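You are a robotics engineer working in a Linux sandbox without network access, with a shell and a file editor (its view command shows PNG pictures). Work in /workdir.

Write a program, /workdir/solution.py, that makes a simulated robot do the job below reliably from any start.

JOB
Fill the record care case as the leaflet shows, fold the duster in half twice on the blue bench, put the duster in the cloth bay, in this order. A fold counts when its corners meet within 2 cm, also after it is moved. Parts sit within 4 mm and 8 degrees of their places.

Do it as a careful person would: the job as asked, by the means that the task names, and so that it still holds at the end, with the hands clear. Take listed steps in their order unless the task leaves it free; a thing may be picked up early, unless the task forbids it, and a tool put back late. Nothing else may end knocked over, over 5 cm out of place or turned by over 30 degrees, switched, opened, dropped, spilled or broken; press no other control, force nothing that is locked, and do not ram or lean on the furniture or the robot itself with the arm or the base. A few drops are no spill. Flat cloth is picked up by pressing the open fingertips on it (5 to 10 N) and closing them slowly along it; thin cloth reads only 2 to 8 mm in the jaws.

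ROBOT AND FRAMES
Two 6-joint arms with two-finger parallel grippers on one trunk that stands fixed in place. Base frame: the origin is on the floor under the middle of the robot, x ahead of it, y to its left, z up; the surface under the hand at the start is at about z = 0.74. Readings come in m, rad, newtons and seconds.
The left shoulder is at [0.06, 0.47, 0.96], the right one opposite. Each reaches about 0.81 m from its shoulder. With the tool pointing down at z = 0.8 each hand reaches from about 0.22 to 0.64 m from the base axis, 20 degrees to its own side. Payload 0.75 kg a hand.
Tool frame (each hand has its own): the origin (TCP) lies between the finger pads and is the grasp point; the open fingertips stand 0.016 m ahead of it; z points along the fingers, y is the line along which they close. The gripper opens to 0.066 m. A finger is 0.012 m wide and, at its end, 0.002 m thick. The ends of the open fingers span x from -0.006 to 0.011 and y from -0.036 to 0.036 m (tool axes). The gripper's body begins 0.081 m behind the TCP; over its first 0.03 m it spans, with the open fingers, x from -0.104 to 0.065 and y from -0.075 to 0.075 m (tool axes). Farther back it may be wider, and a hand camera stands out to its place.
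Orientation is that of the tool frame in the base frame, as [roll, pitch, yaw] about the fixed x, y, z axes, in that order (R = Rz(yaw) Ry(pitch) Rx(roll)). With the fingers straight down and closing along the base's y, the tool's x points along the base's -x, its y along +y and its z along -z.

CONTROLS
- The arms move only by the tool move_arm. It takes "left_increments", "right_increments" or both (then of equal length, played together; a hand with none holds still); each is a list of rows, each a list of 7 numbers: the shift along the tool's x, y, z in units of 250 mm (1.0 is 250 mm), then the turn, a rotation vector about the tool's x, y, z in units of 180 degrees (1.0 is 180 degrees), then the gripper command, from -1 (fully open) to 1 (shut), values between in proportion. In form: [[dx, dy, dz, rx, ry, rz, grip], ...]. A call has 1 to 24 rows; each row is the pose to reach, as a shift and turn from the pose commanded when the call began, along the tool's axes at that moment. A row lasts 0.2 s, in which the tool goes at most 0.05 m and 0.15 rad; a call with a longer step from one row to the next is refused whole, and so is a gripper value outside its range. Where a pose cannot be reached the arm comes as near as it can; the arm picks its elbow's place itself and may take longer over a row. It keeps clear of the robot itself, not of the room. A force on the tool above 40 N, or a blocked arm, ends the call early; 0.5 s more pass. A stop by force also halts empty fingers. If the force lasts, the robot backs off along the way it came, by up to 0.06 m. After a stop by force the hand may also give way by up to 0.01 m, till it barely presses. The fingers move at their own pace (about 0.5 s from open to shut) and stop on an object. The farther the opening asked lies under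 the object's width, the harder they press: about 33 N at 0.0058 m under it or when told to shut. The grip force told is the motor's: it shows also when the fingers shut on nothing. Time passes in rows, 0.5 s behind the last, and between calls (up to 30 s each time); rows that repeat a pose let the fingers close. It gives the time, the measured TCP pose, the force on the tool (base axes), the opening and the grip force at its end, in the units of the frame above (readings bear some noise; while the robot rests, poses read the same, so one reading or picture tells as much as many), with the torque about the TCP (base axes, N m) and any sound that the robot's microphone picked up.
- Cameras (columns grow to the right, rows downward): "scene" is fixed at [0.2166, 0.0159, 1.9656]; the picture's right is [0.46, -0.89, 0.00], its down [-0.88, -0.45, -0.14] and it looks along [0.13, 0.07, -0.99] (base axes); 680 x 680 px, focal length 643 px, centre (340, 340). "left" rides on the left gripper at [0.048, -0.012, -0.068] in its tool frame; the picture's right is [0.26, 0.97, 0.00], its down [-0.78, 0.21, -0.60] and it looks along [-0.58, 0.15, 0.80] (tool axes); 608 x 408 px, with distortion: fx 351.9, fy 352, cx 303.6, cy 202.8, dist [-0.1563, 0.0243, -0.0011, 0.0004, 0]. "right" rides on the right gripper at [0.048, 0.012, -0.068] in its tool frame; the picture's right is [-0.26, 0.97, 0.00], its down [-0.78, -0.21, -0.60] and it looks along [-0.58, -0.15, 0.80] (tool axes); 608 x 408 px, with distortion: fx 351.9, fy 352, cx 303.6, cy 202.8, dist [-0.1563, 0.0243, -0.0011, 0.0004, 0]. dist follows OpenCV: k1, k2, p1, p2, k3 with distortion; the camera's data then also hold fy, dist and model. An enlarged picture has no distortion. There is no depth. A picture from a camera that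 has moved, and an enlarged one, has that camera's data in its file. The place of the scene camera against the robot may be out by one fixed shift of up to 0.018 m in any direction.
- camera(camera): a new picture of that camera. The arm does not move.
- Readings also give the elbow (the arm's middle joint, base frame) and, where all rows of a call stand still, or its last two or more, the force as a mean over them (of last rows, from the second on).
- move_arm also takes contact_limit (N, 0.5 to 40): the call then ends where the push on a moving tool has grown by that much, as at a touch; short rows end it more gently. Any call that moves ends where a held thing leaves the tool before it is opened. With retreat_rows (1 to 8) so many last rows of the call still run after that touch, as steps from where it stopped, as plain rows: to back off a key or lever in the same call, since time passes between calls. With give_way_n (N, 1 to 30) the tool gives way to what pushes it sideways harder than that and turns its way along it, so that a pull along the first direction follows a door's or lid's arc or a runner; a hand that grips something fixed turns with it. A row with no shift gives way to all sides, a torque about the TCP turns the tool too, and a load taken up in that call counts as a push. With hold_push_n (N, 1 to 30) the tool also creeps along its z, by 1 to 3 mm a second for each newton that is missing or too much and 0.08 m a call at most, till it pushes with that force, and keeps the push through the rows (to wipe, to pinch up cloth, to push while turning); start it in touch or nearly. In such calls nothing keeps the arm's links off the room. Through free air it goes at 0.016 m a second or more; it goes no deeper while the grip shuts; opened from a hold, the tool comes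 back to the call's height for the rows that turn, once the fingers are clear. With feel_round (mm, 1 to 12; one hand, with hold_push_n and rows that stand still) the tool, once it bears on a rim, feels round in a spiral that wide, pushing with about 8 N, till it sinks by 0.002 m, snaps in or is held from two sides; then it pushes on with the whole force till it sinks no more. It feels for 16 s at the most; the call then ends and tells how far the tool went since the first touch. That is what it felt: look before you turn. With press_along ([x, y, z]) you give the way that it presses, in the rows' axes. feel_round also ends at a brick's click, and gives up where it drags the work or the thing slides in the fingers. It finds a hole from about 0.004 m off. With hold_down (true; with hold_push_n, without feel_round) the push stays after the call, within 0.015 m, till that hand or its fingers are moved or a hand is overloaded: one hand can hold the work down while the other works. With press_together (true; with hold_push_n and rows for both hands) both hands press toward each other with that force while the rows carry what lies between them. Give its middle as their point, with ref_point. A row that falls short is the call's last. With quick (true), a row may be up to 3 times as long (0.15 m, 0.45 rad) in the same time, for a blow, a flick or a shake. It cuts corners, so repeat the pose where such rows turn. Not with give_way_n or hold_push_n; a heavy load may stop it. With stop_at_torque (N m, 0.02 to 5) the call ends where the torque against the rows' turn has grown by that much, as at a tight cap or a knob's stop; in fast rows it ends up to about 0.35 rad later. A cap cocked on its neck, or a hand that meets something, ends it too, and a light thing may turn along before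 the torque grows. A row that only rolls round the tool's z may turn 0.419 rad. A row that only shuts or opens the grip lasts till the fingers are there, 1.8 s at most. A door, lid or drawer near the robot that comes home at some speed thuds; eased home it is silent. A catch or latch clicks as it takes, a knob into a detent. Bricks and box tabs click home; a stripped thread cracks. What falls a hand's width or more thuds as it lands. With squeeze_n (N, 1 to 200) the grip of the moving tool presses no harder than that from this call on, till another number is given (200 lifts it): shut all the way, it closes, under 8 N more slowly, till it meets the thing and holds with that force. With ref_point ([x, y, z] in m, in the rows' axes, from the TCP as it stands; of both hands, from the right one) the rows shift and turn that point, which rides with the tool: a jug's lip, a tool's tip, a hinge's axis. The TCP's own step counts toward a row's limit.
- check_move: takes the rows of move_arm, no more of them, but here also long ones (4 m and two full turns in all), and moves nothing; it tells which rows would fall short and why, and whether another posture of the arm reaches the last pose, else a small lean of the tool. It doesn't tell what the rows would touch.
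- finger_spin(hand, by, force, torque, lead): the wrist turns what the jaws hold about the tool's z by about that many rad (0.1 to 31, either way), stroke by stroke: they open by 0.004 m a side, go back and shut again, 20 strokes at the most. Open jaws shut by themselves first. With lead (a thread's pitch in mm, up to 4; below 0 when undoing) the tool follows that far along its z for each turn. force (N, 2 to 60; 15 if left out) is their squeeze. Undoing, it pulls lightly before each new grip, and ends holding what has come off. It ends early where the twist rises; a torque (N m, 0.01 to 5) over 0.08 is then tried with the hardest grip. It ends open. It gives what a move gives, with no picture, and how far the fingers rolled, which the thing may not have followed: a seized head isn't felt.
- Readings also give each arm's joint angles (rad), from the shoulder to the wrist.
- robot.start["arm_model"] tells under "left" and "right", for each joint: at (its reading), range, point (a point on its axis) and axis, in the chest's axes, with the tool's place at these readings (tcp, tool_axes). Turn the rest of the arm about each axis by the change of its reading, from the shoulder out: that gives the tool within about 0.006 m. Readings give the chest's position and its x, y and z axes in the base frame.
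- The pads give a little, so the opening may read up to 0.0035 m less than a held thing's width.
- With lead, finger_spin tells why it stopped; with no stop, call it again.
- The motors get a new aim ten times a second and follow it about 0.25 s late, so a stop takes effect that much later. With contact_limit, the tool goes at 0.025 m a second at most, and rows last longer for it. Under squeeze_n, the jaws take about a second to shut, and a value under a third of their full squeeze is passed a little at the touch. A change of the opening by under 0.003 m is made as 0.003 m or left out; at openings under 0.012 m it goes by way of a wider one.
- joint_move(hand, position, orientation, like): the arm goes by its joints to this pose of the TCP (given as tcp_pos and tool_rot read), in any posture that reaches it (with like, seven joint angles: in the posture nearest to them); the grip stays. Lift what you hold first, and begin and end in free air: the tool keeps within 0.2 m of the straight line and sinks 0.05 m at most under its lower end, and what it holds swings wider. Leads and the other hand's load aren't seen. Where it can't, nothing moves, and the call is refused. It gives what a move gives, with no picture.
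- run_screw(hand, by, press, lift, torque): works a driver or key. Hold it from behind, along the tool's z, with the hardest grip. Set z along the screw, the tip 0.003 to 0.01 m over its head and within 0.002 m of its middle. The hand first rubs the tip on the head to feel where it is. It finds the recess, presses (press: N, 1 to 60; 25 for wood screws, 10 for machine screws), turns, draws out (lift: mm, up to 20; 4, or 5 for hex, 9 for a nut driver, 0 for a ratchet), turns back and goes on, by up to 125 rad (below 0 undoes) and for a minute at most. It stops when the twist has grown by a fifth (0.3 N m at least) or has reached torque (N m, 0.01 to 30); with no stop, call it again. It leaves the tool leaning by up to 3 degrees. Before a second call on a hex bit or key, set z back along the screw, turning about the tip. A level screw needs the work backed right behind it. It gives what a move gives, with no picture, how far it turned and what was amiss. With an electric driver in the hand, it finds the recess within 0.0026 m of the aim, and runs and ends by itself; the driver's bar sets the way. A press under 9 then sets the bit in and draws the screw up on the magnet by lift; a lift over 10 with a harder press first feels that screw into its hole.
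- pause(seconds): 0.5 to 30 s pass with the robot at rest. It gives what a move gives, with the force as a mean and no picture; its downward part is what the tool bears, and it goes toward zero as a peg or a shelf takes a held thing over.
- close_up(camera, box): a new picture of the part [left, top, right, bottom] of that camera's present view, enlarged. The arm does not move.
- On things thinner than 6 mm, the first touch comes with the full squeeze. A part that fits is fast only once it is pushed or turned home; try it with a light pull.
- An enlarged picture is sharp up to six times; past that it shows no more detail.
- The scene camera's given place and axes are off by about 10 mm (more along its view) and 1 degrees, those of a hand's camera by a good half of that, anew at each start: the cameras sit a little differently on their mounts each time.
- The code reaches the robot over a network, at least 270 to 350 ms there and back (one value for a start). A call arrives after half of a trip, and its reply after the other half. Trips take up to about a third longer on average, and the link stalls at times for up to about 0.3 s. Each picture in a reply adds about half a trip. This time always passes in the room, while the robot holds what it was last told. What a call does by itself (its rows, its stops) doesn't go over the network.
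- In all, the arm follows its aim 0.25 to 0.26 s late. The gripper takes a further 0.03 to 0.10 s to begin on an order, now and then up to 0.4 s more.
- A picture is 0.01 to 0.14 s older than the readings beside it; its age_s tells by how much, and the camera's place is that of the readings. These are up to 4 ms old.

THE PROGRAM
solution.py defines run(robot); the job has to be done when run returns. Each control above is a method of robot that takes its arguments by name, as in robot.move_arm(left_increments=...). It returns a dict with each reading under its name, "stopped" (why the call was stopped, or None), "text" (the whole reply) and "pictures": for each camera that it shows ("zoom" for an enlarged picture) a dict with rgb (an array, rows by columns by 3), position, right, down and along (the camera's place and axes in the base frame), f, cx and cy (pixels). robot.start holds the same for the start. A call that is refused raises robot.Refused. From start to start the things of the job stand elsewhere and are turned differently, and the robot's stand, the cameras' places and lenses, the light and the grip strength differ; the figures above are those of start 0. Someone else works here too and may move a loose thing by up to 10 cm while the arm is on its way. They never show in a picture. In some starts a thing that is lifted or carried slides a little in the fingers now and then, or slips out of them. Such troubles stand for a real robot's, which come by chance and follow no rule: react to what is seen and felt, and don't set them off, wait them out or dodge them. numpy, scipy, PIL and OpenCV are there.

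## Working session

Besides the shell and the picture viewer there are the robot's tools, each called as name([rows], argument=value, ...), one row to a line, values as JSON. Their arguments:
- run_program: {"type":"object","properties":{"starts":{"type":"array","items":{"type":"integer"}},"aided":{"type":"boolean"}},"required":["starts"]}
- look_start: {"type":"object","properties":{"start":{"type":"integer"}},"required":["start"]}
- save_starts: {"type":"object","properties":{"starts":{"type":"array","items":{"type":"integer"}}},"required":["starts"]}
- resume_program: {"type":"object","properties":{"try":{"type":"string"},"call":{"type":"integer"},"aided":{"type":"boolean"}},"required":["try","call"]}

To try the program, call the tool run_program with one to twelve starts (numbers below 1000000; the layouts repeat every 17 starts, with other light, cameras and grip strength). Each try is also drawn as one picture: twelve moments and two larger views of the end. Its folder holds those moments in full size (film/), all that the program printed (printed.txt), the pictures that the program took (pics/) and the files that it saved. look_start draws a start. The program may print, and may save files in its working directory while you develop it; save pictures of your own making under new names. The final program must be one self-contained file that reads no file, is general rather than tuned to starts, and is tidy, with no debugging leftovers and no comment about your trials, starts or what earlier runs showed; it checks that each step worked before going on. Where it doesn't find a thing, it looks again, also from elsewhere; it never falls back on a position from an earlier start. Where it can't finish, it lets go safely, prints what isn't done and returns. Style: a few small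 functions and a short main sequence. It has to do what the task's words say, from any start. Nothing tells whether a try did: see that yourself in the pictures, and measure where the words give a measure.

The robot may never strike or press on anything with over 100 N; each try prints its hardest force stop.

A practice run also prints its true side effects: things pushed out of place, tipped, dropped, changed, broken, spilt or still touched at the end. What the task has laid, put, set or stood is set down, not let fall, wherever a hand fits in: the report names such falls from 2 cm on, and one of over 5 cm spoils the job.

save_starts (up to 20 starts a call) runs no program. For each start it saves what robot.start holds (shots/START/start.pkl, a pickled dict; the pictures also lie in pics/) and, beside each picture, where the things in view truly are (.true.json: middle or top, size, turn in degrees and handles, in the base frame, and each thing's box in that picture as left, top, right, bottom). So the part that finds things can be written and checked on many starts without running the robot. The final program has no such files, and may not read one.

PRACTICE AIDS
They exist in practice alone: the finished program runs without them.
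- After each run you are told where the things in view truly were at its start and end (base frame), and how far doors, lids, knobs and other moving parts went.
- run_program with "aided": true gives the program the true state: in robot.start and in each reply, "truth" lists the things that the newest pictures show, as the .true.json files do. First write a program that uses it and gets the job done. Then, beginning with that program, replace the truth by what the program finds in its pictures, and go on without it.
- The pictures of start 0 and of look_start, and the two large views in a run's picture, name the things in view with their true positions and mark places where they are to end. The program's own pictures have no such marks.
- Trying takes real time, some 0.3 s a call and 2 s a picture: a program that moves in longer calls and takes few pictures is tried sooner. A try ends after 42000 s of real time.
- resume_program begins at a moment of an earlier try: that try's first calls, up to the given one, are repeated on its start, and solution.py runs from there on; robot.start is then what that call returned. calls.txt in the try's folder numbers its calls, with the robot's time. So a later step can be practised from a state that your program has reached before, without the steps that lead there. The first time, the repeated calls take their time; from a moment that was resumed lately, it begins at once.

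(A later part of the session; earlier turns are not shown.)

```bash
cd /workdir && cat src/10_geometry.py src/20_vision.py src/25_parts.py
```

```text
"""Fill the record care case, fold the duster twice and lay it in the cloth bay.

All poses are 4x4 matrices in one room frame: that of the scene camera, levelled on the case.
The case also serves as the target on which both arms are calibrated.
"""
from collections import namedtuple
from copy import copy
from functools import cache
from itertools import product

import cv2
import numpy as np
from scipy.optimize import least_squares
from scipy.spatial import ConvexHull
from scipy.spatial.transform import Rotation

BENCH = 0.74


class Unfinished(Exception):
    """A step of the job could not be done."""


class Retry(Exception):
    """Things are not as they were seen, or an arm was stopped; the step begins anew with a fresh look."""


# ---------------------------------------------------------------- geometry

def pose(shift=(0, 0, 0), turn=(0, 0, 0)):
    T = np.eye(4)
    T[:3, :3] = cv2.Rodrigues(np.array(turn, float))[0]
    T[:3, 3] = shift
    return T


def flat(x, y, z, yaw=0.0):
    return pose((x, y, z), (0, 0, yaw))


def inv(T):
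    U = np.eye(4)
    U[:3, :3] = T[:3, :3].T
    U[:3, 3] = -U[:3, :3] @ T[:3, 3]
    return U


def apply(T, points):
    return np.asarray(points) @ T[:3, :3].T + T[:3, 3]


def twist(T):
    """Shift and rotation vector of a pose."""
    return np.r_[T[:3, 3], Rotation.from_matrix(T[:3, :3]).as_rotvec()]


def heading(T):
    return np.arctan2(T[1, 0], T[0, 0])


def raised(T, height):
    return pose((0, 0, height)) @ T


def blend(A, B, share):
    step = share * twist(inv(A) @ B)
    return A @ pose(step[:3], step[3:])


def tool(point, yaw, tilt=0.0):
    """Tool pose with the fingers down, leaning by tilt toward the heading yaw; they close across it."""
    return pose(point, (0, 0, yaw)) @ pose(turn=(0, np.pi - tilt, 0))


def unit(v):
    return v / (np.linalg.norm(v, axis=-1, keepdims=True) + 1e-12)


def lift(points, z):
    return np.c_[points, np.broadcast_to(z, len(points))]


def grid(*axes):
    return np.stack(np.meshgrid(*axes, indexing="ij"), -1).reshape(-1, len(axes))


def outside(core, radius, points):
    """Signed distance in the plane from a rectangle of half size core, grown by radius."""
    d = np.abs(points[..., :2]) - core
    return np.linalg.norm(np.maximum(d, 0), axis=-1) + np.minimum(d.max(-1), 0) - radius


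def outline(core, radius, spacing):
    """Points round that grown rectangle, and their outward normals."""
    points, normals = [], []
    if radius > 0:
        count = 4 * int(np.ceil(radius * np.pi / 2 / spacing))
        angle = (np.arange(count) + 0.5) * 2 * np.pi / count
        normals.append(np.c_[np.cos(angle), np.sin(angle)])
        points.append(np.sign(normals[0]) * core + radius * normals[0])
    for axis, sign in product((0, 1), (-1, 1)):
        count = int(2 * core[1 - axis] / spacing)
        along = ((np.arange(count) + 0.5) / max(count, 1) * 2 - 1) * core[1 - axis]
        normals.append(np.tile(sign * np.eye(2)[axis], (count, 1)))
        points.append(normals[-1] * (core[axis] + radius) + np.outer(along, np.eye(2)[1 - axis]))
    return np.vstack(points), np.vstack(normals)


# ---------------------------------------------------------------- pictures

class View:
    """A picture with its lens and its camera's pose: as told, and as corrected (T)."""

    def __init__(self, picture):
        self.rgb = picture["rgb"]
        self.smooth = cv2.GaussianBlur(self.rgb.astype(np.float32), (0, 0), 0.8)
        self.focal = np.array([picture["f"], picture.get("fy", picture["f"])])
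        self.centre = np.array([picture["cx"], picture["cy"]]) - 0.5
        self.dist = np.array(picture.get("dist", np.zeros(5)), float)
        axes = np.column_stack([picture[k] for k in ("right", "down", "along")])
        self.told = self.T = pose(picture["position"], Rotation.from_matrix(axes).as_rotvec())
        self.hidden = np.zeros(self.rgb.shape[:2], np.uint8)

    def project(self, points):
        d = (points - self.T[:3, 3]) @ self.T[:3, :3]
        depth = np.maximum(d[..., 2], 1e-3)
        x, y = d[..., 0] / depth, d[..., 1] / depth
        k1, k2, p1, p2, k3 = self.dist
        r2 = np.minimum(x * x + y * y, 2.0)
        gain = 1 + r2 * (k1 + r2 * (k2 + r2 * k3))
        bent = [x * gain + 2 * p1 * x * y + p2 * (r2 + 2 * x * x), y * gain + 2 * p2 * x * y + p1 * (r2 + 2 * y * y)]
        return np.stack(bent, -1) * self.focal + self.centre

    def shows(self, pixels, margin=3):
        height, width = self.hidden.shape
        u, v = np.moveaxis(np.clip(pixels, 0, (width - 1, height - 1)).astype(int), -1, 0)
        return (u >= margin) & (u < width - margin) & (v >= margin) & (v < height - margin) & (self.hidden[v, u] == 0)

    def colours(self, pixels):
        """Colours at a table of pixels (rows x columns x 2)."""
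        return cv2.remap(self.smooth, pixels.astype(np.float32), None, cv2.INTER_LINEAR, borderMode=cv2.BORDER_REPLICATE)

    def tints(self, pixels):
        """Those colours as PAINTS has them; the bench is the bluest large thing in view."""
        sample = self.smooth[::8, ::8].reshape(-1, 3) + 8
        blue = sample[:, 2] / sample[:, 0]
        bench = np.median(sample[blue >= np.quantile(blue, 0.7)], axis=0)
        return np.log((self.colours(pixels) + 8) / bench) @ np.array([[3, 0, 1], [-3, -3, 1], [0, 3, 1]]) / 3

    def top_view(self, xs, ys, z):
        """The picture as a map of the plane at height z, and where it is known."""
        pixels = self.project(lift(grid(xs, ys), z)).reshape(len(xs), len(ys), 2)
        return self.colours(pixels), self.shows(pixels)


def edge_pixels(view, edges, T):
    """Those edge points of a model at T that the view can see, with their pixels and normals there."""
    points, tangents = edges(apply(inv(T), view.T[:3, 3]))
    pixels = view.project(apply(T, points))
    along = unit(view.project(apply(T, points + 1e-4 * tangents)) - pixels)
    seen = view.shows(pixels)
    return points[seen], pixels[seen], along[seen] @ [[0, -1], [1, 0]]


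def find_edges(view, pixels, normals, span, signed):
    """Offset and strength of the sharpest step in colour (signed: rise in red) along each normal."""
    steps = np.arange(-span - 1, span + 1.01, 0.5)
    line = pixels[:, None] + steps[:, None] * normals[:, None]
    side = (normals @ [[0, 1], [-1, 0]])[:, None]
    profile = sum(view.colours(line + k * side) for k in (-1, 0, 1)) / 3
    rise = profile[:, 2:] - profile[:, :-2]
    rise = rise[..., 0] if signed else np.linalg.norm(rise, axis=-1) / 1.5
    peak = (rise[:, 1:-1] >= rise[:, :-2]) & (rise[:, 1:-1] >= rise[:, 2:])
    merit = peak * np.sqrt(np.maximum(rise[:, 1:-1], 0)) * np.exp(-0.7 * (steps[2:-2] / span) ** 2)
    best = merit.argmax(1)
    a, b, c = (rise[np.arange(len(best)), best + k] for k in range(3))
    offset = steps[best + 2] + 0.25 * np.clip((a - c) / np.minimum(a - 2 * b + c, -1e-6), -1, 1)
    return offset, np.where(merit.max(1) > 0, b, 0)


def align(view, edges, T, sigma, spans, signed=False):
    """Move a model from T, about as far as sigma allows, till its edges lie on those of the picture.

    Gives the pose, the share of its edges that were found there, and the pose's information matrix.
    """
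    start, prior, share, information = T, np.diag(1 / np.square(sigma)), 0.0, np.zeros((6, 6))
    for span in spans:
        points, pixels, normals = edge_pixels(view, edges, T)
        if len(points) < 25:
            return T, 0.0, information
        offset, strength = find_edges(view, pixels, normals, span, signed)
        moved = [view.project(apply(T @ pose(d[:3], d[3:]), points)) for d in 1e-6 * np.eye(6)]
        J = ((np.array(moved) - pixels) * normals).sum(-1).T / 1e-6
        drift, step = twist(inv(start) @ T), np.zeros(6)
        for scale in span / np.array([1.5, 2.5, 4, 4]):
            weight = np.clip((strength - 1.5) / 6, 0, 1) / (1 + ((offset - J @ step) / scale) ** 2) / scale ** 2
            information = J.T @ (weight[:, None] * J) / 4
            step = np.linalg.solve(information + prior, J.T @ (weight * offset) / 4 - prior @ drift)
        T = T @ pose(step[:3], step[3:])
        share = np.mean((np.abs(offset - J @ step) < span / 2) & (strength > 3))
    return T, share, information


# ---------------------------------------------------------------- the case

FLOOR, FOAM, RIM = 0.006, 0.018, 0.030
DEPTH = FOAM - FLOOR
CASE = np.array([0.1025, 0.185])
TRAY = (0.0, -0.098), (0.0965, 0.081), 0.0
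BAY = (0.0, 0.084), (0.0965, 0.095), 0.0
POCKETS = {  # middle, half size and radius, in the order of the leaflet
    "bubble level": ((0.0, -0.158), (0, 0), 0.015),
    "single adapter": ((0.0, -0.109), (0, 0), 0.020),
    "record weight": ((0.0, -0.049), (0, 0), 0.026),
    "spare stylus pod": ((-0.066, -0.154), (0.016, 0.016), 0.0),
    "record brush": ((-0.066, -0.070), (0.017, 0.047), 0.0),
    "stylus fluid bottle": ((0.066, -0.102), (0, 0), 0.013),
    "stylus brush": ((0.066, -0.154), (0, 0), 0.010),
    "wash bottle": ((0.066, -0.046), (0, 0), 0.018),
}


def within(shape, points):
    middle, core, radius = shape
    return -outside(core, radius, points[..., :2] - middle)


def case_edges(eye):
    """The edges of the case that can be seen from eye, each directed with its lighter side to the left."""
    found = []

    def depth(shape, points, z):
        return within(shape, eye + (points - eye) * (z - eye[2]) / (points[:, 2:] - eye[2]))

    def add(points, lighter, seen):
        found.append((points[seen], lift(lighter[seen] @ [[0, -1], [1, 0]], 0)))

    for pocket in POCKETS.values():
        points, out = outline(pocket[1], pocket[2], 0.003)
        top, bottom = lift(points + pocket[0], FOAM), lift(points + pocket[0], FLOOR)
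        add(top, -out, (depth(pocket, top, FLOOR) > 0.001) & (depth(TRAY, top, RIM) > 0.001))
        add(top, out, (depth(pocket, top, FLOOR) < -0.003) & (depth(TRAY, top, RIM) > 0.001))
        add(bottom, -out, (depth(pocket, bottom, FOAM) > 0.001) & (depth(TRAY, bottom, RIM) > 0.001))
    points, out = outline(CASE, 0, 0.006)
    add(lift(points, RIM), -out, ((eye[:2] - points) * out).sum(1) < -0.005)
    points, out = outline(TRAY[1], 0, 0.006)
    facing = ((eye[:2] - points - TRAY[0]) * out).sum(1)
    add(lift(points + TRAY[0], RIM), out, facing > 0.005)
    add(lift(points + TRAY[0], FOAM), out, facing < -0.005)
    return tuple(np.vstack(part) for part in zip(*found))


def match_case(view, around, span, yaws):
    """Where a map of the case's light wood best matches the view, within span of a point."""
    cell, half = 0.004, 0.22
    ticks = np.arange(-span - half, span + half, cell)
    colours, known = view.top_view(around[0] + ticks, around[1] + ticks, BENCH + FOAM)
    wood = np.clip((colours[..., 0] - 0.75 * colours[..., 2]) / np.median(view.smooth[..., 1]), 0.25, 0.6)
    wood = np.where(known, wood - 0.4, 0).astype(np.float32)
    inner, best = np.arange(-half, half, cell), (-np.inf,)
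    for yaw in yaws:
        points = apply(flat(0, 0, 0, -yaw), lift(grid(inner, inner), 0))
        light = (within(TRAY, points) < 0) | np.any([within(p, points) > 0.001 for p in POCKETS.values()], axis=0)
        edge = outside(CASE, 0, points)
        model = np.where(edge < 0, np.where(within(BAY, points) > 0.01, 0.3, 2.0 * light - 1), -1.0 * (edge < 0.012))
        scores = cv2.matchTemplate(wood, model.reshape(len(inner), -1).astype(np.float32), cv2.TM_CCORR)
        _, score, _, (column, row) = cv2.minMaxLoc(scores)
        if score > best[0]:
            best = score, flat(around[0] + ticks[row] + half, around[1] + ticks[column] + half, BENCH, yaw)
    return best[1]


def fit_case(view, guess, sigma=(0.02, 0.02, 0.02, 0.05, 0.05, 0.1), spans=(12, 9, 6, 4, 2.5, 1.5, 1.5)):
    return align(view, case_edges, guess, sigma, spans, signed=True)



# ---------------------------------------------------------------- the parts

PAINTS = {  # against the bench, in logarithms: red over green, blue over green, brightness
    "green": (-0.44, -0.75, -0.5), "lime": (0.06, -1.09, 0.3), "steel": (0.01, 0.0, -0.35), "bevel": (0.15, -0.15, 0.2),
    "satin": (0.15, -0.15, 0.46), "black": (0.16, -0.15, -0.75), "gold": (0.41, -1.2, -0.3), "bronze": (0.24, -0.8, -0.7),
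    "white": (0.16, -0.19, 0.25), "red": (1.08, -0.2, -0.26), "velvet": (0.5, -0.13, -0.67), "wood": (0.47, -0.37, -0.42),
    "amber": (0.55, -0.45, -0.69), "yellow": (0.31, -0.89, -0.3), "orange": (0.76, -0.74, -0.43), "blue": (-0.31, 0.22, -0.17),
    "paper": (0.2, -0.27, 0.6),
}


class Part:
    """A rectangle of half size core, grown by a radius that changes with height.

    The profile runs from the foot to the top as (radius, height, paint up to there), in mm like core.
    The fingers hold it between the two heights of band; load is its weight in newtons.
    """

    def __init__(self, name, core, band, profile, load=0.3):
        self.name, self.core, self.band, self.load = name, np.array(core) / 1000, np.array(band) / 1000, load
        steps = np.array([(0, 0)] + [p[:2] for p in profile]) / 1000
        self.radii, self.heights = steps[:, 0], steps[:, 1] + 1e-7 * np.arange(len(steps))
        self.height, self.round = self.heights[-1], not self.core.any()
        self.long = core[0] > core[1]
        self.middle = np.array([0, 0, self.height / 2])
        self.symmetry = 24 if self.round else 4 if core[0] == core[1] else 2
        self.width = 2 * (self.core[1] + self.radius(self.band[1] - 0.003))
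        self.size = np.hypot(*self.core) + self.radii.max()
        rings, paints = [steps[0]], []
        for start, end, (_, _, paint) in zip(steps, steps[1:], profile):
            count = int(np.linalg.norm(end - start) / 0.003) + 1
            rings += list(np.linspace(start, end, count + 1)[1:])
            paints += [paint] * count
        turns = (np.arange(48 if self.round else 16) + 0.5) * np.pi / (24 if self.round else 8)
        slants = np.c_[np.cos(turns), np.sin(turns)]
        sides, across = outline(self.core, 0, 0.003)
        points, normals = np.vstack([sides, np.sign(slants) * self.core]), np.vstack([across, slants])
        order = np.argsort(np.arctan2(*(points + 0.001 * normals).T[::-1]))
        points, normals = points[order], normals[order]
        self.mesh = np.array([lift(points + r * (normals if r >= 0 else points / self.core[1]), z) for r, z in rings])
        self.paints = np.array(paints)

    def sunk(self):
        """What shows of it in its pocket."""
        shown, first = copy(self), np.argmax(self.mesh[:, 0, 2] >= DEPTH)
        shown.mesh, shown.paints = self.mesh[first:], self.paints[first:]
        return shown

    def radius(self, z):
        return np.interp(z, self.heights, self.radii)

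    def distance(self, points):
        """About how far points lie outside of it."""
        z = points[..., 2]
        radius = self.radius(np.clip(z, 0.001, self.height - 0.001))
        return np.maximum(outside(self.core, radius, points), np.maximum(-z, z - self.height))

    def unhidden(self, points, eye):
        rays = points[:, None] + unit(eye - points)[:, None] * np.geomspace(0.0012, 0.08, 14)[:, None]
        inside = (outside(self.core, self.radius(rays[..., 2]), rays) < -0.0003) & (rays[..., 2] < self.height - 0.0003)
        return ~(inside & (rays[..., 2] > 0)).any(1)

    def faces(self, eye):
        """For each face of the mesh, the area that it shows to the eye; below zero where it faces away."""
        beside = np.roll(self.mesh, -1, 1)
        normals = np.cross(beside[1:] - self.mesh[:-1], self.mesh[1:] - beside[:-1]) / 2
        return (unit(eye - self.mesh[:-1]) * normals).sum(-1)

    def edges(self, eye):
        """Its outline and the borders between its paints, as far as the eye sees them."""
        mesh, front = self.mesh, self.faces(eye) > -1e-10
        level = (front[1:] != front[:-1]) | (front[1:] & (self.paints[1:] != self.paints[:-1])[:, None])
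        upright = front != np.roll(front, 1, 1)
        start = np.vstack([mesh[1:-1][level], mesh[:-1][upright]])
        end = np.vstack([np.roll(mesh, -1, 1)[1:-1][level], mesh[1:][upright]])
        seen = self.unhidden((start + end) / 2, eye) & (np.linalg.norm(end - start, axis=1) > 0.0005)
        return (start + end)[seen] / 2, unit(end - start)[seen]

    def spots(self, eye, count):
        """Points spread evenly over what the eye sees of it, and their paints."""
        middles = ((self.mesh[:-1] + np.roll(self.mesh, -1, 1)[1:]) / 2).reshape(-1, 3)
        area = np.cumsum(np.maximum(self.faces(eye).ravel(), 0) * self.unhidden(middles, eye))
        chosen = np.searchsorted(area, (np.arange(count) + 0.5) / count * area[-1])
        return middles[chosen], self.paints[chosen // self.mesh.shape[1]]

    def halo(self, eye):
        """Points that the eye sees just beside it."""
        turns, points = np.linspace(0, 2 * np.pi, 16, endpoint=False), self.mesh.reshape(-1, 3)
        aside = np.c_[np.cos(turns), np.sin(turns)] @ np.linalg.svd([eye - self.middle])[2][1:]
        return points[(points @ aside.T).argmax(0)] + 0.004 * aside

    def stances(self, upright):
        """The ways it can rest on a level surface, with its middle over the origin."""
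        tips = [(0, 0, 0)] if upright else [(np.pi / 2, 0, 0), (np.pi, 0, 0)] + [(0, np.pi / 2, 0)] * self.long
        for tip in tips:
            T = pose(turn=tip) @ pose(-self.middle)
            T = raised(T, -apply(T, self.mesh)[..., 2].min())
            span = 2 * np.pi if abs(T[2, 2]) < 0.5 else 2 * np.pi / self.symmetry
            yield from (flat(0, 0, 0, yaw) @ T for yaw in np.arange(0, span, np.pi / 12))


PARTS = [  # in the order of the leaflet
    Part("bubble level", (0, 0), (13, 25), [
        (14, 0, "green"), (14, 25, "green"), (13, 26, "green"), (11, 26.1, "green"), (0, 26.2, "lime")]),
    Part("single adapter", (0, 0), (10.5, 20), [
        (19, 0, "steel"), (19, 20.3, "steel"), (11, 27.6, "bevel"), (3.6, 27.6, "satin"), (0, 27.6, "black")]),
    Part("record weight", (0, 0), (29, 44), [
        (24.9, 0, "bronze"), (24.9, 20.4, "bronze"), (23.6, 21.6, "gold"), (11, 24.2, "gold"), (11, 35.3, "gold"),
        (13.2, 35.3, "gold"), (14, 36.1, "gold"), (14, 42.8, "gold"), (12.8, 44, "gold"), (0, 44, "gold")], load=4.6),
    Part("spare stylus pod", (13.5, 13.5), (13, 30), [
        (0.7, 0, "white"), (1.5, 0.8, "white"), (1.5, 19.8, "white"), (1.2, 20.6, "red"), (1.2, 30.9, "red"),
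        (0.3, 31.8, "red"), (-13, 31.8, "red")]),
    Part("record brush", (42, 12), (13, 26), [
        (3.4, 0, "velvet"), (4.2, 0.8, "velvet"), (4.2, 5.5, "velvet"), (3, 7.5, "velvet"), (4, 10.3, "wood"),
        (4, 25.6, "wood"), (2.9, 28.5, "wood"), (0, 29.6, "wood"), (-11.5, 29.6, "wood")]),
    Part("stylus fluid bottle", (0, 0), (18, 36), [
        (12, 0, "amber"), (12, 15.4, "amber"), (12, 34, "yellow"), (12, 36.1, "amber"), (7.9, 44.8, "amber"),
        (7.9, 61.1, "black"), (7.1, 61.9, "black"), (0, 61.9, "black")]),
    Part("stylus brush", (0, 0), (13, 30), [
        (9, 0, "orange"), (9, 29.6, "orange"), (6, 35.6, "orange"), (5, 35.6, "orange"), (5, 41.7, "black"),
        (4.3, 42.4, "black"), (0, 42.4, "black")]),
    Part("wash bottle", (0, 0), (42, 65), [
        (17, 0, "blue"), (17, 18.7, "blue"), (17, 55.7, "white"), (17, 65.3, "blue"), (9.5, 74.5, "blue"),
        (8.5, 79.4, "blue"), (9.6, 79.4, "white"), (9.6, 94.8, "white"), (8.6, 95.8, "white"), (0, 95.8, "white")]),
]


def resemblance(view, part, T, shifts=np.zeros((1, 3))):
    """How well the view shows the part's paints, and others beside them, for each shift of T."""
    eye = apply(inv(T), view.T[:3, 3])
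    spots, paints = part.spots(eye, 80)
    pixels = view.project(apply(T, np.vstack([spots, part.halo(eye)])) + shifts[:, None])
    tints, seen = view.tints(pixels), view.shows(pixels)
    own = likeness(tints[:, :80], np.array([PAINTS[paint] for paint in paints])) * seen[:, :80]
    beside = np.max([likeness(tints[:, 80:], PAINTS[paint]) for paint in set(part.paints) - {"steel", "black"}], axis=0)
    return own.sum(1) / np.maximum(seen[:, :80].sum(1), 40) - 0.5 * beside.mean(1)


def likeness(tints, paint):
    spread = (0.1, 0.18, 0.45) + np.abs(paint) * (0.14, 0.14, 0)
    return 1 / (1 + (((tints - paint) / spread) ** 2).sum(-1) ** 2)


def support(case, point):
    """Height of what a part would stand on at this point."""
    local = apply(inv(case), point)
    if outside(CASE, 0, local) > 0:
        return BENCH
    return BENCH + (FLOOR if max(within(shape, local) for shape in (BAY, *POCKETS.values())) > 0 else FOAM)


def search_part(view, part, case, free, upright):
    """Poses at which the view resembles the part, on the free bench or in the case, the best first."""
    cell, found = 0.004, []
    xs, ys = case[0, 3] + np.arange(-0.25, 0.5, cell), case[1, 3] + np.arange(-0.5, 0.6, cell)
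    points = lift(grid(xs, ys), BENCH + part.height / 2)
    pixels = view.project(points).reshape(len(xs), len(ys), 2)
    tints = view.tints(pixels)
    paint = np.max([likeness(tints, PAINTS[paint]) for paint in set(part.paints) - {"steel", "black", "white"}], axis=0)
    paint, blur = paint * view.shows(pixels), part.width / cell / 3
    peaks = (cv2.GaussianBlur(paint, (0, 0), blur) - cv2.GaussianBlur(paint, (0, 0), 3 * blur)).ravel() * free(points)
    shifts = lift(grid(*[np.arange(-1, 1.01, 0.125) * (0.012 + part.height / 4)] * 2), 0)
    for _ in range(8 if upright else 4):
        point = points[peaks.argmax()]
        peaks[np.linalg.norm(points - point, axis=1) < 0.03] = -1
        for stance in part.stances(upright):
            T = flat(point[0], point[1], support(case, point)) @ stance
            scores = resemblance(view, part, T, shifts) * free(point + shifts)
            found.append((scores.max(), pose(shifts[scores.argmax()]) @ T))
    return [T for score, T in sorted(found, key=lambda pair: -pair[0])[:6] if score > 0.25]


def fit_part(view, part, T, shift, tilt=1e-5, rise=1e-5):
    """Refine a part's pose, known to within shift, tilt and rise; also gives how sure that match is."""
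    span = shift * view.focal[0] / np.linalg.norm(apply(T, part.middle) - view.T[:3, 3])
    spread = np.array([shift, shift, rise, tilt, tilt, 0.2])
    level = pose(apply(T, part.middle))
    posed = inv(level) @ T

    def edges(eye):
        points, tangents = part.edges(apply(inv(posed), eye))
        return apply(posed, points), tangents @ posed[:3, :3].T

    if part.round and abs(T[2, 2]) > 0.7:
        spread[5] = 1e-5
    level, share, _ = align(view, edges, level, spread, np.geomspace(np.clip(1.5 * span, 4, 40), 2, 7))
    return level @ posed, share + resemblance(view, part, level @ posed)[0]
```

```bash
cd /workdir && cat src/30_arm.py src/35_scene.py
```

```text
# ---------------------------------------------------------------- the arms

UPPER, FORE, HAND, CRANK = np.hypot(0.05955, 0.3), 0.3, 0.1997, np.arctan2(0.05955, 0.3)
OPEN = 0.066
SAFE = BENCH + 0.16
MOUNTS = {"left": pose((0.0476, -0.0125, -0.0677), (-0.5435, -0.4178, 1.2642)),
          "right": pose((0.0475, 0.0125, -0.0668), (-0.4484, -0.5820, 1.7592))}
ERROR_SIGMA = np.repeat([0.015, 0.05, 0.02, 0.02, 0.004, 0.007], 3)


def forward(q):
    """Tool pose from the shoulder for six joint angles."""
    upper = pose(turn=(0, 0, q[0])) @ pose(turn=(0, q[1] + CRANK, 0)) @ pose((0, 0, UPPER), (0, q[2] - CRANK, 0))
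    return upper @ pose((0, 0, FORE), (0, 0, q[3])) @ pose(turn=(0, q[4], 0)) @ pose((0, 0, HAND), (0, 0, q[5]))


def backward(T):
    """Joint angles for a tool pose from the shoulder; the elbow stays a little bent where it is out of reach."""
    wrist = T[:3, 3] - HAND * T[:3, 2]
    bend = np.arccos(np.clip((wrist @ wrist - UPPER ** 2 - FORE ** 2) / (2 * UPPER * FORE), -1, 0.96))
    waist = np.arctan2(wrist[1], wrist[0])
    lean = np.arctan2(np.hypot(*wrist[:2]), wrist[2]) - np.arctan2(FORE * np.sin(bend), UPPER + FORE * np.cos(bend))
    M = (pose(turn=(0, 0, waist)) @ pose(turn=(0, lean + bend, 0))).T @ T
    return np.array([waist, lean - CRANK, bend + CRANK, np.arctan2(M[1, 2], M[0, 2]),
                     np.arccos(np.clip(M[2, 2], -1, 1)), np.arctan2(M[2, 1], -M[2, 0])])


def moments(q, load):
    """Torque on the shoulder from the arm and its load, and on the elbow and the wrist from the load alone."""
    elbow = UPPER * np.sin(q[1] + CRANK)
    wrist, reach = elbow + FORE * np.sin(q[1] + q[2]), np.hypot(*forward(q)[:2, 3])
    return np.array([0, 8 * elbow + 7.9 * wrist + (3.4 + load) * reach, load * (reach - elbow), 0, load * (reach - wrist), 0])


def friction_lead(q, direction, load):
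    """How far the joints' aim has to lie from q to hold them there (direction 0) or to move them on (+-1)."""
    torque = moments(q, load)
    sag = (0, 0, 5, 0, 0, 0) + torque * (0, 3.7, 3, 0, 10, 0)
    band = (3, 12.5, 7.5, 1.5, 4.5, 2.5) + torque * (0, 1.2, 0.5, 0, 2, 0)
    return (band * direction - sag) / 1000


def sweep(start, end, pace=1.0):
    """A path on which all joints turn evenly."""
    count = int(np.abs((end - start) / (0.07, 0.1, 0.13, 0.12, 0.12, 0.12)).max() / pace) + 1
    return [start + (end - start) * (k + 1) / count for k in range(count)]


def finger_corners(opening, side):
    """Corners of the wedge that holds one finger, in the tool frame."""
    tip = grid((-0.006, 0.011), (0, 0.003), (0.016,))
    root = grid((-0.031, 0.035), (0, 0.032), (-0.052,))
    return (np.vstack([tip, root]) + (0, opening / 2, 0)) * (1, side, 1)


class Arm:
    """One arm, moved and read in the room frame."""

    def __init__(self, robot, side):
        self.robot, self.side = robot, side
        self.shoulder = pose(np.add(robot.start["arm_model"][side]["point"][1], robot.start["chest position"]))
        self.errors = np.zeros(18)  # joint offsets, then shift and turn of the arm's foot and of its camera
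        self.trim = np.zeros(6)  # what the joints need on top of their lead, as learnt at the present spot
        self.grip, self.load = OPEN, 0.0
        self.read(robot.start)
        self.aim = self.told

    def read(self, reply):
        turn = Rotation.from_euler("xyz", reply[self.side + "_tool_rot"]).as_rotvec()
        self.told = pose(reply[self.side + "_tcp_pos"], turn)
        self.opening = reply[self.side + "_opening"]
        self.force = np.array(reply[self.side + "_force"])

    @property
    def q(self):
        return backward(inv(self.shoulder) @ self.told)

    @property
    def T(self):
        return self.place(self.q)

    def place(self, q):
        return self.shoulder @ pose(self.errors[6:9], self.errors[9:12]) @ forward(q + self.errors[:6])

    def joints(self, T):
        return backward(inv(self.shoulder @ pose(self.errors[6:9], self.errors[9:12])) @ T) - self.errors[:6]

    def reaches(self, T):
        q = self.joints(T)
        return abs(q[0]) < 1.5 and -0.6 < q[1] < 1.19 and 0.55 < q[2] < 2.65 and abs(q[3]) < 1.7 and 0.3 < q[4] < 2.1 and abs(q[5]) < 2.9

    def eye(self, told):
        """True pose of the hand camera from the pose told with a picture."""
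        mount = MOUNTS[self.side]
        q = backward(inv(self.shoulder) @ told @ inv(mount))
        return self.place(q) @ pose(self.errors[12:15], self.errors[15:]) @ mount

    def look(self):
        view = View(self.robot.camera(camera=self.side)["pictures"][self.side])
        self.told = view.told @ inv(MOUNTS[self.side])
        view.T = self.eye(view.told)
        for side in (-1, 1):
            corners = finger_corners(self.opening, side)
            share = np.linspace(0, 1, 8)[:, None, None, None]
            points = (corners[:4, None] * (1 - share) + corners[None, 4:] * share).reshape(-1, 3)
            pixels = view.project(apply(self.T, points)).astype(np.int32)
            cv2.fillConvexPoly(view.hidden, cv2.convexHull(pixels), 1)
        return view

    def jump(self, T):
        """Go through free air by the robot's own planning, which also sets the aim anew."""
        self.aim = self.shoulder @ forward(self.joints(T))
        angles = Rotation.from_matrix(self.aim[:3, :3]).as_euler("xyz")
        check([self], self.robot.joint_move(hand=self.side, position=self.aim[:3, 3].tolist(), orientation=angles.tolist()))

    def row(self, aim):
        return [*(twist(inv(self.aim) @ aim) / np.repeat([0.25, np.pi], 3)).tolist(), float(1 - 2 * self.grip / OPEN)]

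    def lead(self, q, direction):
        return q + friction_lead(q, direction, self.load) + self.trim

    def leads(self, path, rest):
        """Joint aims that lead each joint along a path against its friction; at rest the lead is taken off."""
        steps = np.diff([self.q] + path, axis=0)
        steps += 0.3 * (path[-1] - self.q) * (len(path) < 9)
        aims = [self.lead(q, np.clip(step / 0.0008, -1, 1)) for q, step in zip(path, steps)]
        return aims + [aims[-1]] * 2 + [self.lead(path[-1], 0)] if rest else aims

    def follow(self, path, rest=True):
        play({self: self.leads(path, rest)})

    def line(self, start, goal, step):
        gap = twist(inv(start) @ goal)
        count = int(max(np.linalg.norm(gap[:3]) / step, np.linalg.norm(gap[3:]) / 0.11)) + 1
        return [self.joints(blend(start, goal, (k + 1) / count)) for k in range(count)]

    def move(self, *goals, step=0.03, rest=True):
        """Go straight from pose to pose."""
        self.follow([q for leg in zip((self.T, *goals), goals) for q in self.line(*leg, step)], rest)

    def lower(self, start, goal, step=0.002):
        """Come from start to goal in one steady move, as small corrections stick and jump; gives what it is off."""
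        self.follow(self.line(self.T, start, 0.008) + self.line(start, goal, step))
        return (self.T - goal)[:3, 3]

    def settle(self, start, goal, tolerance, tries=3):
        """Come down like that through free air, learning the joints' friction, till it ends near enough."""
        for _ in range(tries):
            off = self.lower(start, goal, 0.003)
            self.trim = self.trim + np.clip(0.6 * (self.joints(goal) - self.q), -0.006, 0.006)
            if np.linalg.norm(off * (1, 1, 0.6)) < tolerance:
                return

    def swing(self, goal):
        """Go to a pose high above the bench by turning all joints evenly."""
        self.follow(sweep(self.q, self.joints(goal)))

    def stay(self, grips, **options):
        """Keep the aim while the jaws go through these openings."""
        self.grip = grips[-1]
        rows = [[0.0] * 6 + [float(1 - 2 * grip / OPEN)] for grip in grips]
        check([self], self.robot.move_arm(**{self.side + "_increments": rows}, **options))

    def parking(self):
        out = np.sign(self.shoulder[1, 3])
        return tool(self.shoulder[:3, 3] + (0.2, 0.24 * out, 0.04), 0.6 * out)


def check(arms, reply):
    """Take the readings of a call. One that ended early leaves the arms resting where they got to."""
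    for arm in arms:
        arm.read(reply)
    if reply["stopped"] or "out of reach" in reply["text"]:
        for arm in arms:
            arm.aim = arm.shoulder @ forward(arm.lead(arm.q, 0))
        raise Retry(reply["stopped"] or "out of reach")


def play(aims):
    """Play each arm's list of joint aims as rows, all in step."""
    rows = {arm: [arm.aim] for arm in aims}
    for angles in zip(*aims.values()):
        legs = {arm: (rows[arm][-1], arm.shoulder @ forward(q)) for arm, q in zip(aims, angles)}
        steps = np.array([twist(inv(start) @ end) for start, end in legs.values()]).reshape(-1, 2, 3)
        count = int((np.linalg.norm(steps, axis=-1) / (0.047, 0.14)).max()) + 1
        for arm, leg in legs.items():
            rows[arm] += [blend(*leg, (k + 1) / count) for k in range(count)]
    for first in range(1, len(rows[arm]), 24):
        batch = {arm: poses[first:first + 24] for arm, poses in rows.items()}
        check(batch, arm.robot.move_arm(**{arm.side + "_increments": [arm.row(T) for T in batch[arm]] for arm in batch}))
        for arm in batch:
            arm.aim = batch[arm][-1]


def viewpoints(arm, case, count):
    """Poses from which the hand camera sees the case, as unlike in their joint angles as can be."""
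    mount, options = MOUNTS[arm.side][:3, 3], []
    middle, sight = apply(case, (0, -0.07, FOAM)), unit(np.array([-0.42, mount[1], 0.9]))
    for yaw, tilt, roll in product(np.radians(np.arange(-120, 121, 10)), np.arange(-0.45, 0.7, 0.18), (-0.35, 0, 0.35)):
        turned = tool((0, 0, 0), yaw, tilt) @ pose(turn=roll * sight)
        for distance in np.arange(0.22, 0.8, 0.06):
            T = pose(middle - apply(turned, mount + distance * sight)) @ turned
            if 0.25 < T[0, 3] < middle[0] + 0.1 and SAFE < T[2, 3] < SAFE + 0.2 and arm.reaches(T):
                options.append((distance + 0.1 * abs(tilt + 0.2), T))
    if len(options) < count:
        raise Unfinished("the %s hand has no view of the case" % arm.side)
    options.sort(key=lambda option: option[0])
    poses = [T for cost, T in options if cost < options[0][0] + 0.18]
    angles, chosen = np.array([arm.joints(T) for T in poses]) * (2, 3, 2, 1.5, 1.5, 0.6), [0]
    while len(chosen) < count:
        chosen.append(np.linalg.norm(angles[:, None] - angles[chosen], axis=-1).min(1).argmax())
    order = [chosen.pop(0)]
    while chosen:
        order.append(chosen.pop(np.linalg.norm(angles[chosen] - angles[order[-1]], axis=1).argmin()))
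    return [poses[k] for k in order]


def solve_errors(arm, case, sightings):
    """Set the arm's errors to those that best explain how its camera saw the case."""
    def misfit(errors):
        arm.errors = errors
        gaps = [root @ twist(inv(arm.eye(told) @ seen) @ case) for told, seen, root in sightings]
        return np.r_[np.ravel(gaps), errors / ERROR_SIGMA]

    arm.errors = least_squares(misfit, arm.errors, loss="soft_l1", f_scale=3, x_scale=ERROR_SIGMA, max_nfev=12).x


def sight_case(view, guess):
    """The case as the camera sees it, with the weight of that sighting; None if it is not found."""
    seen, share, information = fit_case(view, guess)
    if share < 0.7:
        return None
    spread = np.linalg.inv(information + np.eye(6)) + np.diag(np.repeat([1.5e-4, 4e-4], 3) ** 2)
    return view.told, inv(view.T) @ seen, np.linalg.cholesky(np.linalg.inv(spread)).T


def calibrate(arm, case, count=8):
    """Find the arm's errors from pictures of the case."""
    views, sightings = [], []
    for T in viewpoints(arm, case, count):
        arm.swing(T)
        views.append(arm.look())
        guess = case if len(sightings) > 2 else match_case(views[-1], case[:2, 3], 0.09, heading(case) + np.arange(-0.2, 0.21, 0.05))
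        sightings += filter(None, [sight_case(views[-1], guess)])
        if sightings:
            solve_errors(arm, case, sightings)
    for view in views:
        view.T = arm.eye(view.told)
    sightings = list(filter(None, [sight_case(view, case) for view in views]))
    if len(sightings) < 5:
        raise Unfinished("the %s hand's camera did not find the case" % arm.side)
    solve_errors(arm, case, sightings)



# ---------------------------------------------------------------- what stands where

SURE, LIKELY = 1.1, 0.85  # least match for a part to count as seen: anywhere, and where it is expected
UPRIGHT = np.cos(np.radians(8))


def hide(view, points, hidden=1):
    """Mark what lies in and just round these points' outline as not seen, or as seen."""
    pixels = np.clip(view.project(points.reshape(-1, 3)), -3000, 3000).astype(np.int32)
    hull = cv2.convexHull(pixels)
    cv2.fillConvexPoly(view.hidden, hull, hidden)
    cv2.polylines(view.hidden, [hull], True, hidden, 5 if hidden else 13)


def without(view, places):
    """A copy of the view in which these parts are blanked out."""
    other = copy(view)
    other.hidden = view.hidden.copy()
    for part, T in places.items():
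        hide(other, apply(T, part.mesh))
    return other


class Scene:
    """The case, the parts and the leaflet, as the fixed camera shows them once it is levelled on the case."""

    def __init__(self, robot):
        self.robot, self.places = robot, {}
        self.whole = View(robot.camera(camera="scene")["pictures"]["scene"])
        guess = match_case(self.whole, (0.45, -0.1), 0.45, np.radians(np.arange(-180, 180, 4)))
        view = self.zoom(guess[:3, 3], 0.23)
        seen, share, _ = fit_case(view, guess, sigma=(0.02, 0.02, 0.02, 0.02, 0.02, 0.1))
        if share < 0.6:
            raise Unfinished("the case was not found")
        self.case = flat(seen[0, 3], seen[1, 3], BENCH, heading(seen))
        self.whole.T = self.case @ inv(seen) @ view.T

    def zoom(self, point, half):
        """An enlarged picture of what lies within half of a point."""
        size = np.array(self.whole.rgb.shape[1::-1])
        reach = min(half * self.whole.focal[0] / np.linalg.norm(point - self.whole.T[:3, 3]), size.min() / 2 - 2)
        middle = np.clip(self.whole.project(np.asarray(point)), reach, size - reach)
        box = np.r_[middle - reach, middle + reach].round().astype(int).tolist()
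        view = View(self.robot.close_up(camera="scene", box=box)["pictures"]["zoom"])
        view.T = self.whole.T
        return view

    def pocket(self, part):
        return self.case @ flat(*POCKETS[part.name][0], FLOOR, np.pi / 2)

    def seated(self, part):
        if part not in self.places:
            return False
        off = inv(self.pocket(part)) @ self.places[part]
        return np.linalg.norm(off[:3, 3]) < 0.0035 and off[2, 2] > UPRIGHT and (part.round or np.cos(part.symmetry * heading(off)) > 0.85)

    def find_case(self, view):
        """Follow the case if it has been moved, with the parts in it."""
        planar, before = (0.01, 0.01, 1e-5, 1e-5, 1e-5, 0.05), self.case
        case, share, _ = fit_case(without(view, self.places), before, planar, (6, 4, 2.5, 1.5))
        if share < 0.6:
            guess = match_case(view, before[:2, 3], 0.16, heading(before) + np.radians(np.arange(-60, 61, 3)))
            case, share, _ = fit_case(view, guess, planar)
        if share < 0.4:
            raise Unfinished("the case was not found")
        self.case = case
        for part, T in self.places.items():
            if support(before, T[:3, 3]) > BENCH:
                self.places[part] = case @ inv(before) @ T

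    def find_leaflet(self, view):
        """The outline of the leaflet on the bench: the largest patch of paper beyond the case."""
        cell, self.leaflet = 0.004, None
        xs, ys = np.arange(0.3, 1.0, cell), self.case[1, 3] + np.arange(-0.6, 0.6, cell)
        points = lift(grid(xs, ys), BENCH)
        pixels = view.project(points).reshape(len(xs), len(ys), 2)
        tints = view.tints(pixels)
        paper = (tints[..., 2] > 0.25) & (np.abs(tints[..., :2] - (0.2, -0.25)) < (0.1, 0.15)).all(-1) & view.shows(pixels)
        paper &= (outside(CASE, 0.04, apply(inv(self.case), points)) > 0).reshape(paper.shape)
        paper = cv2.morphologyEx(paper.astype(np.uint8), cv2.MORPH_CLOSE, np.ones((3, 3)))
        cv2.drawContours(paper, cv2.findContours(paper, cv2.RETR_EXTERNAL, cv2.CHAIN_APPROX_NONE)[0], -1, 1, -1)
        paper = cv2.morphologyEx(paper, cv2.MORPH_OPEN, cv2.getStructuringElement(cv2.MORPH_ELLIPSE, (13, 13)))
        patches = cv2.findContours(paper, cv2.RETR_EXTERNAL, cv2.CHAIN_APPROX_NONE)[0]
        if patches:
            self.leaflet = ConvexHull(max(patches, key=cv2.contourArea)[:, 0, ::-1] * cell + (xs[0], ys[0])).equations

    def find_bare(self, view):
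        """Spots with nothing but blue bench round them."""
        cell = 0.004
        xs, ys = np.arange(0.2, 0.75, cell), self.case[1, 3] + np.arange(-0.5, 0.5, cell)
        points = lift(grid(xs, ys), BENCH).reshape(len(xs), len(ys), 3)
        pixels = view.project(points)
        blue = (np.abs(view.tints(pixels)) < (0.08, 0.08, 0.4)).all(-1) & view.shows(pixels)
        blue = cv2.erode(blue.astype(np.uint8), np.ones((21, 21)), borderValue=0)
        self.bare = points[::6, ::6][blue[::6, ::6] > 0]

    def off_leaflet(self, points):
        return np.ones(len(points)) if self.leaflet is None else (lift(points[:, :2], 1) @ self.leaflet.T).max(1)

    def find_part(self, view, part):
        """Its pose, looked for where it was, then upright elsewhere, then toppled; None if it is not seen."""
        others = {other: T for other, T in self.places.items() if other is not part}

        def free(points):
            gaps = [np.linalg.norm(points[:, :2] - apply(T, other.middle)[:2], axis=1) - 0.015 for other, T in others.items()]
            return np.min(gaps + [self.off_leaflet(points)], axis=0) > 0

        def fit(T):
            sunk = T[2, 2] > UPRIGHT and within(TRAY, apply(inv(self.case), T[:3, 3])) > 0 and T[2, 3] < BENCH + FOAM - 0.003
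            return fit_part(view, part.sunk() if sunk else part, T, 0.003 if sunk else 0.006)

        fits = [fit(self.places[part])] if part in self.places else []
        for upright in (True, False):
            if not any(match > SURE for _, match in fits):
                fits += map(fit, search_part(view, part, self.case, free, upright))
        T, match = max(fits, key=lambda pair: pair[1], default=(None, 0))
        expected = part in self.places and np.linalg.norm((T - self.places[part])[:3, 3]) < 0.008
        return T if match > (LIKELY if expected else SURE) else None

    def find_parts(self, view, parts):
        """Note where these parts are; gives those that the view does not show."""
        missing = []
        for part in parts:
            T = self.find_part(view, part)
            if T is None:
                missing.append(part)
            else:
                self.places[part] = T
        return missing

    def clearance(self, points, ignore=()):
        """The least distance from these points to the case's walls, the leaflet and the parts."""
        local = apply(inv(self.case), points)
        walls = np.max([outside(CASE, 0, local), within(TRAY, local), within(BAY, local), local[:, 2] - RIM], axis=0)
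        gaps = [walls.min(), (self.off_leaflet(points) + 0.3 * local[:, 2]).min() - 0.008]
        return min(gaps + [part.distance(apply(inv(T), points)).min() for part, T in self.places.items() if part not in ignore])
```

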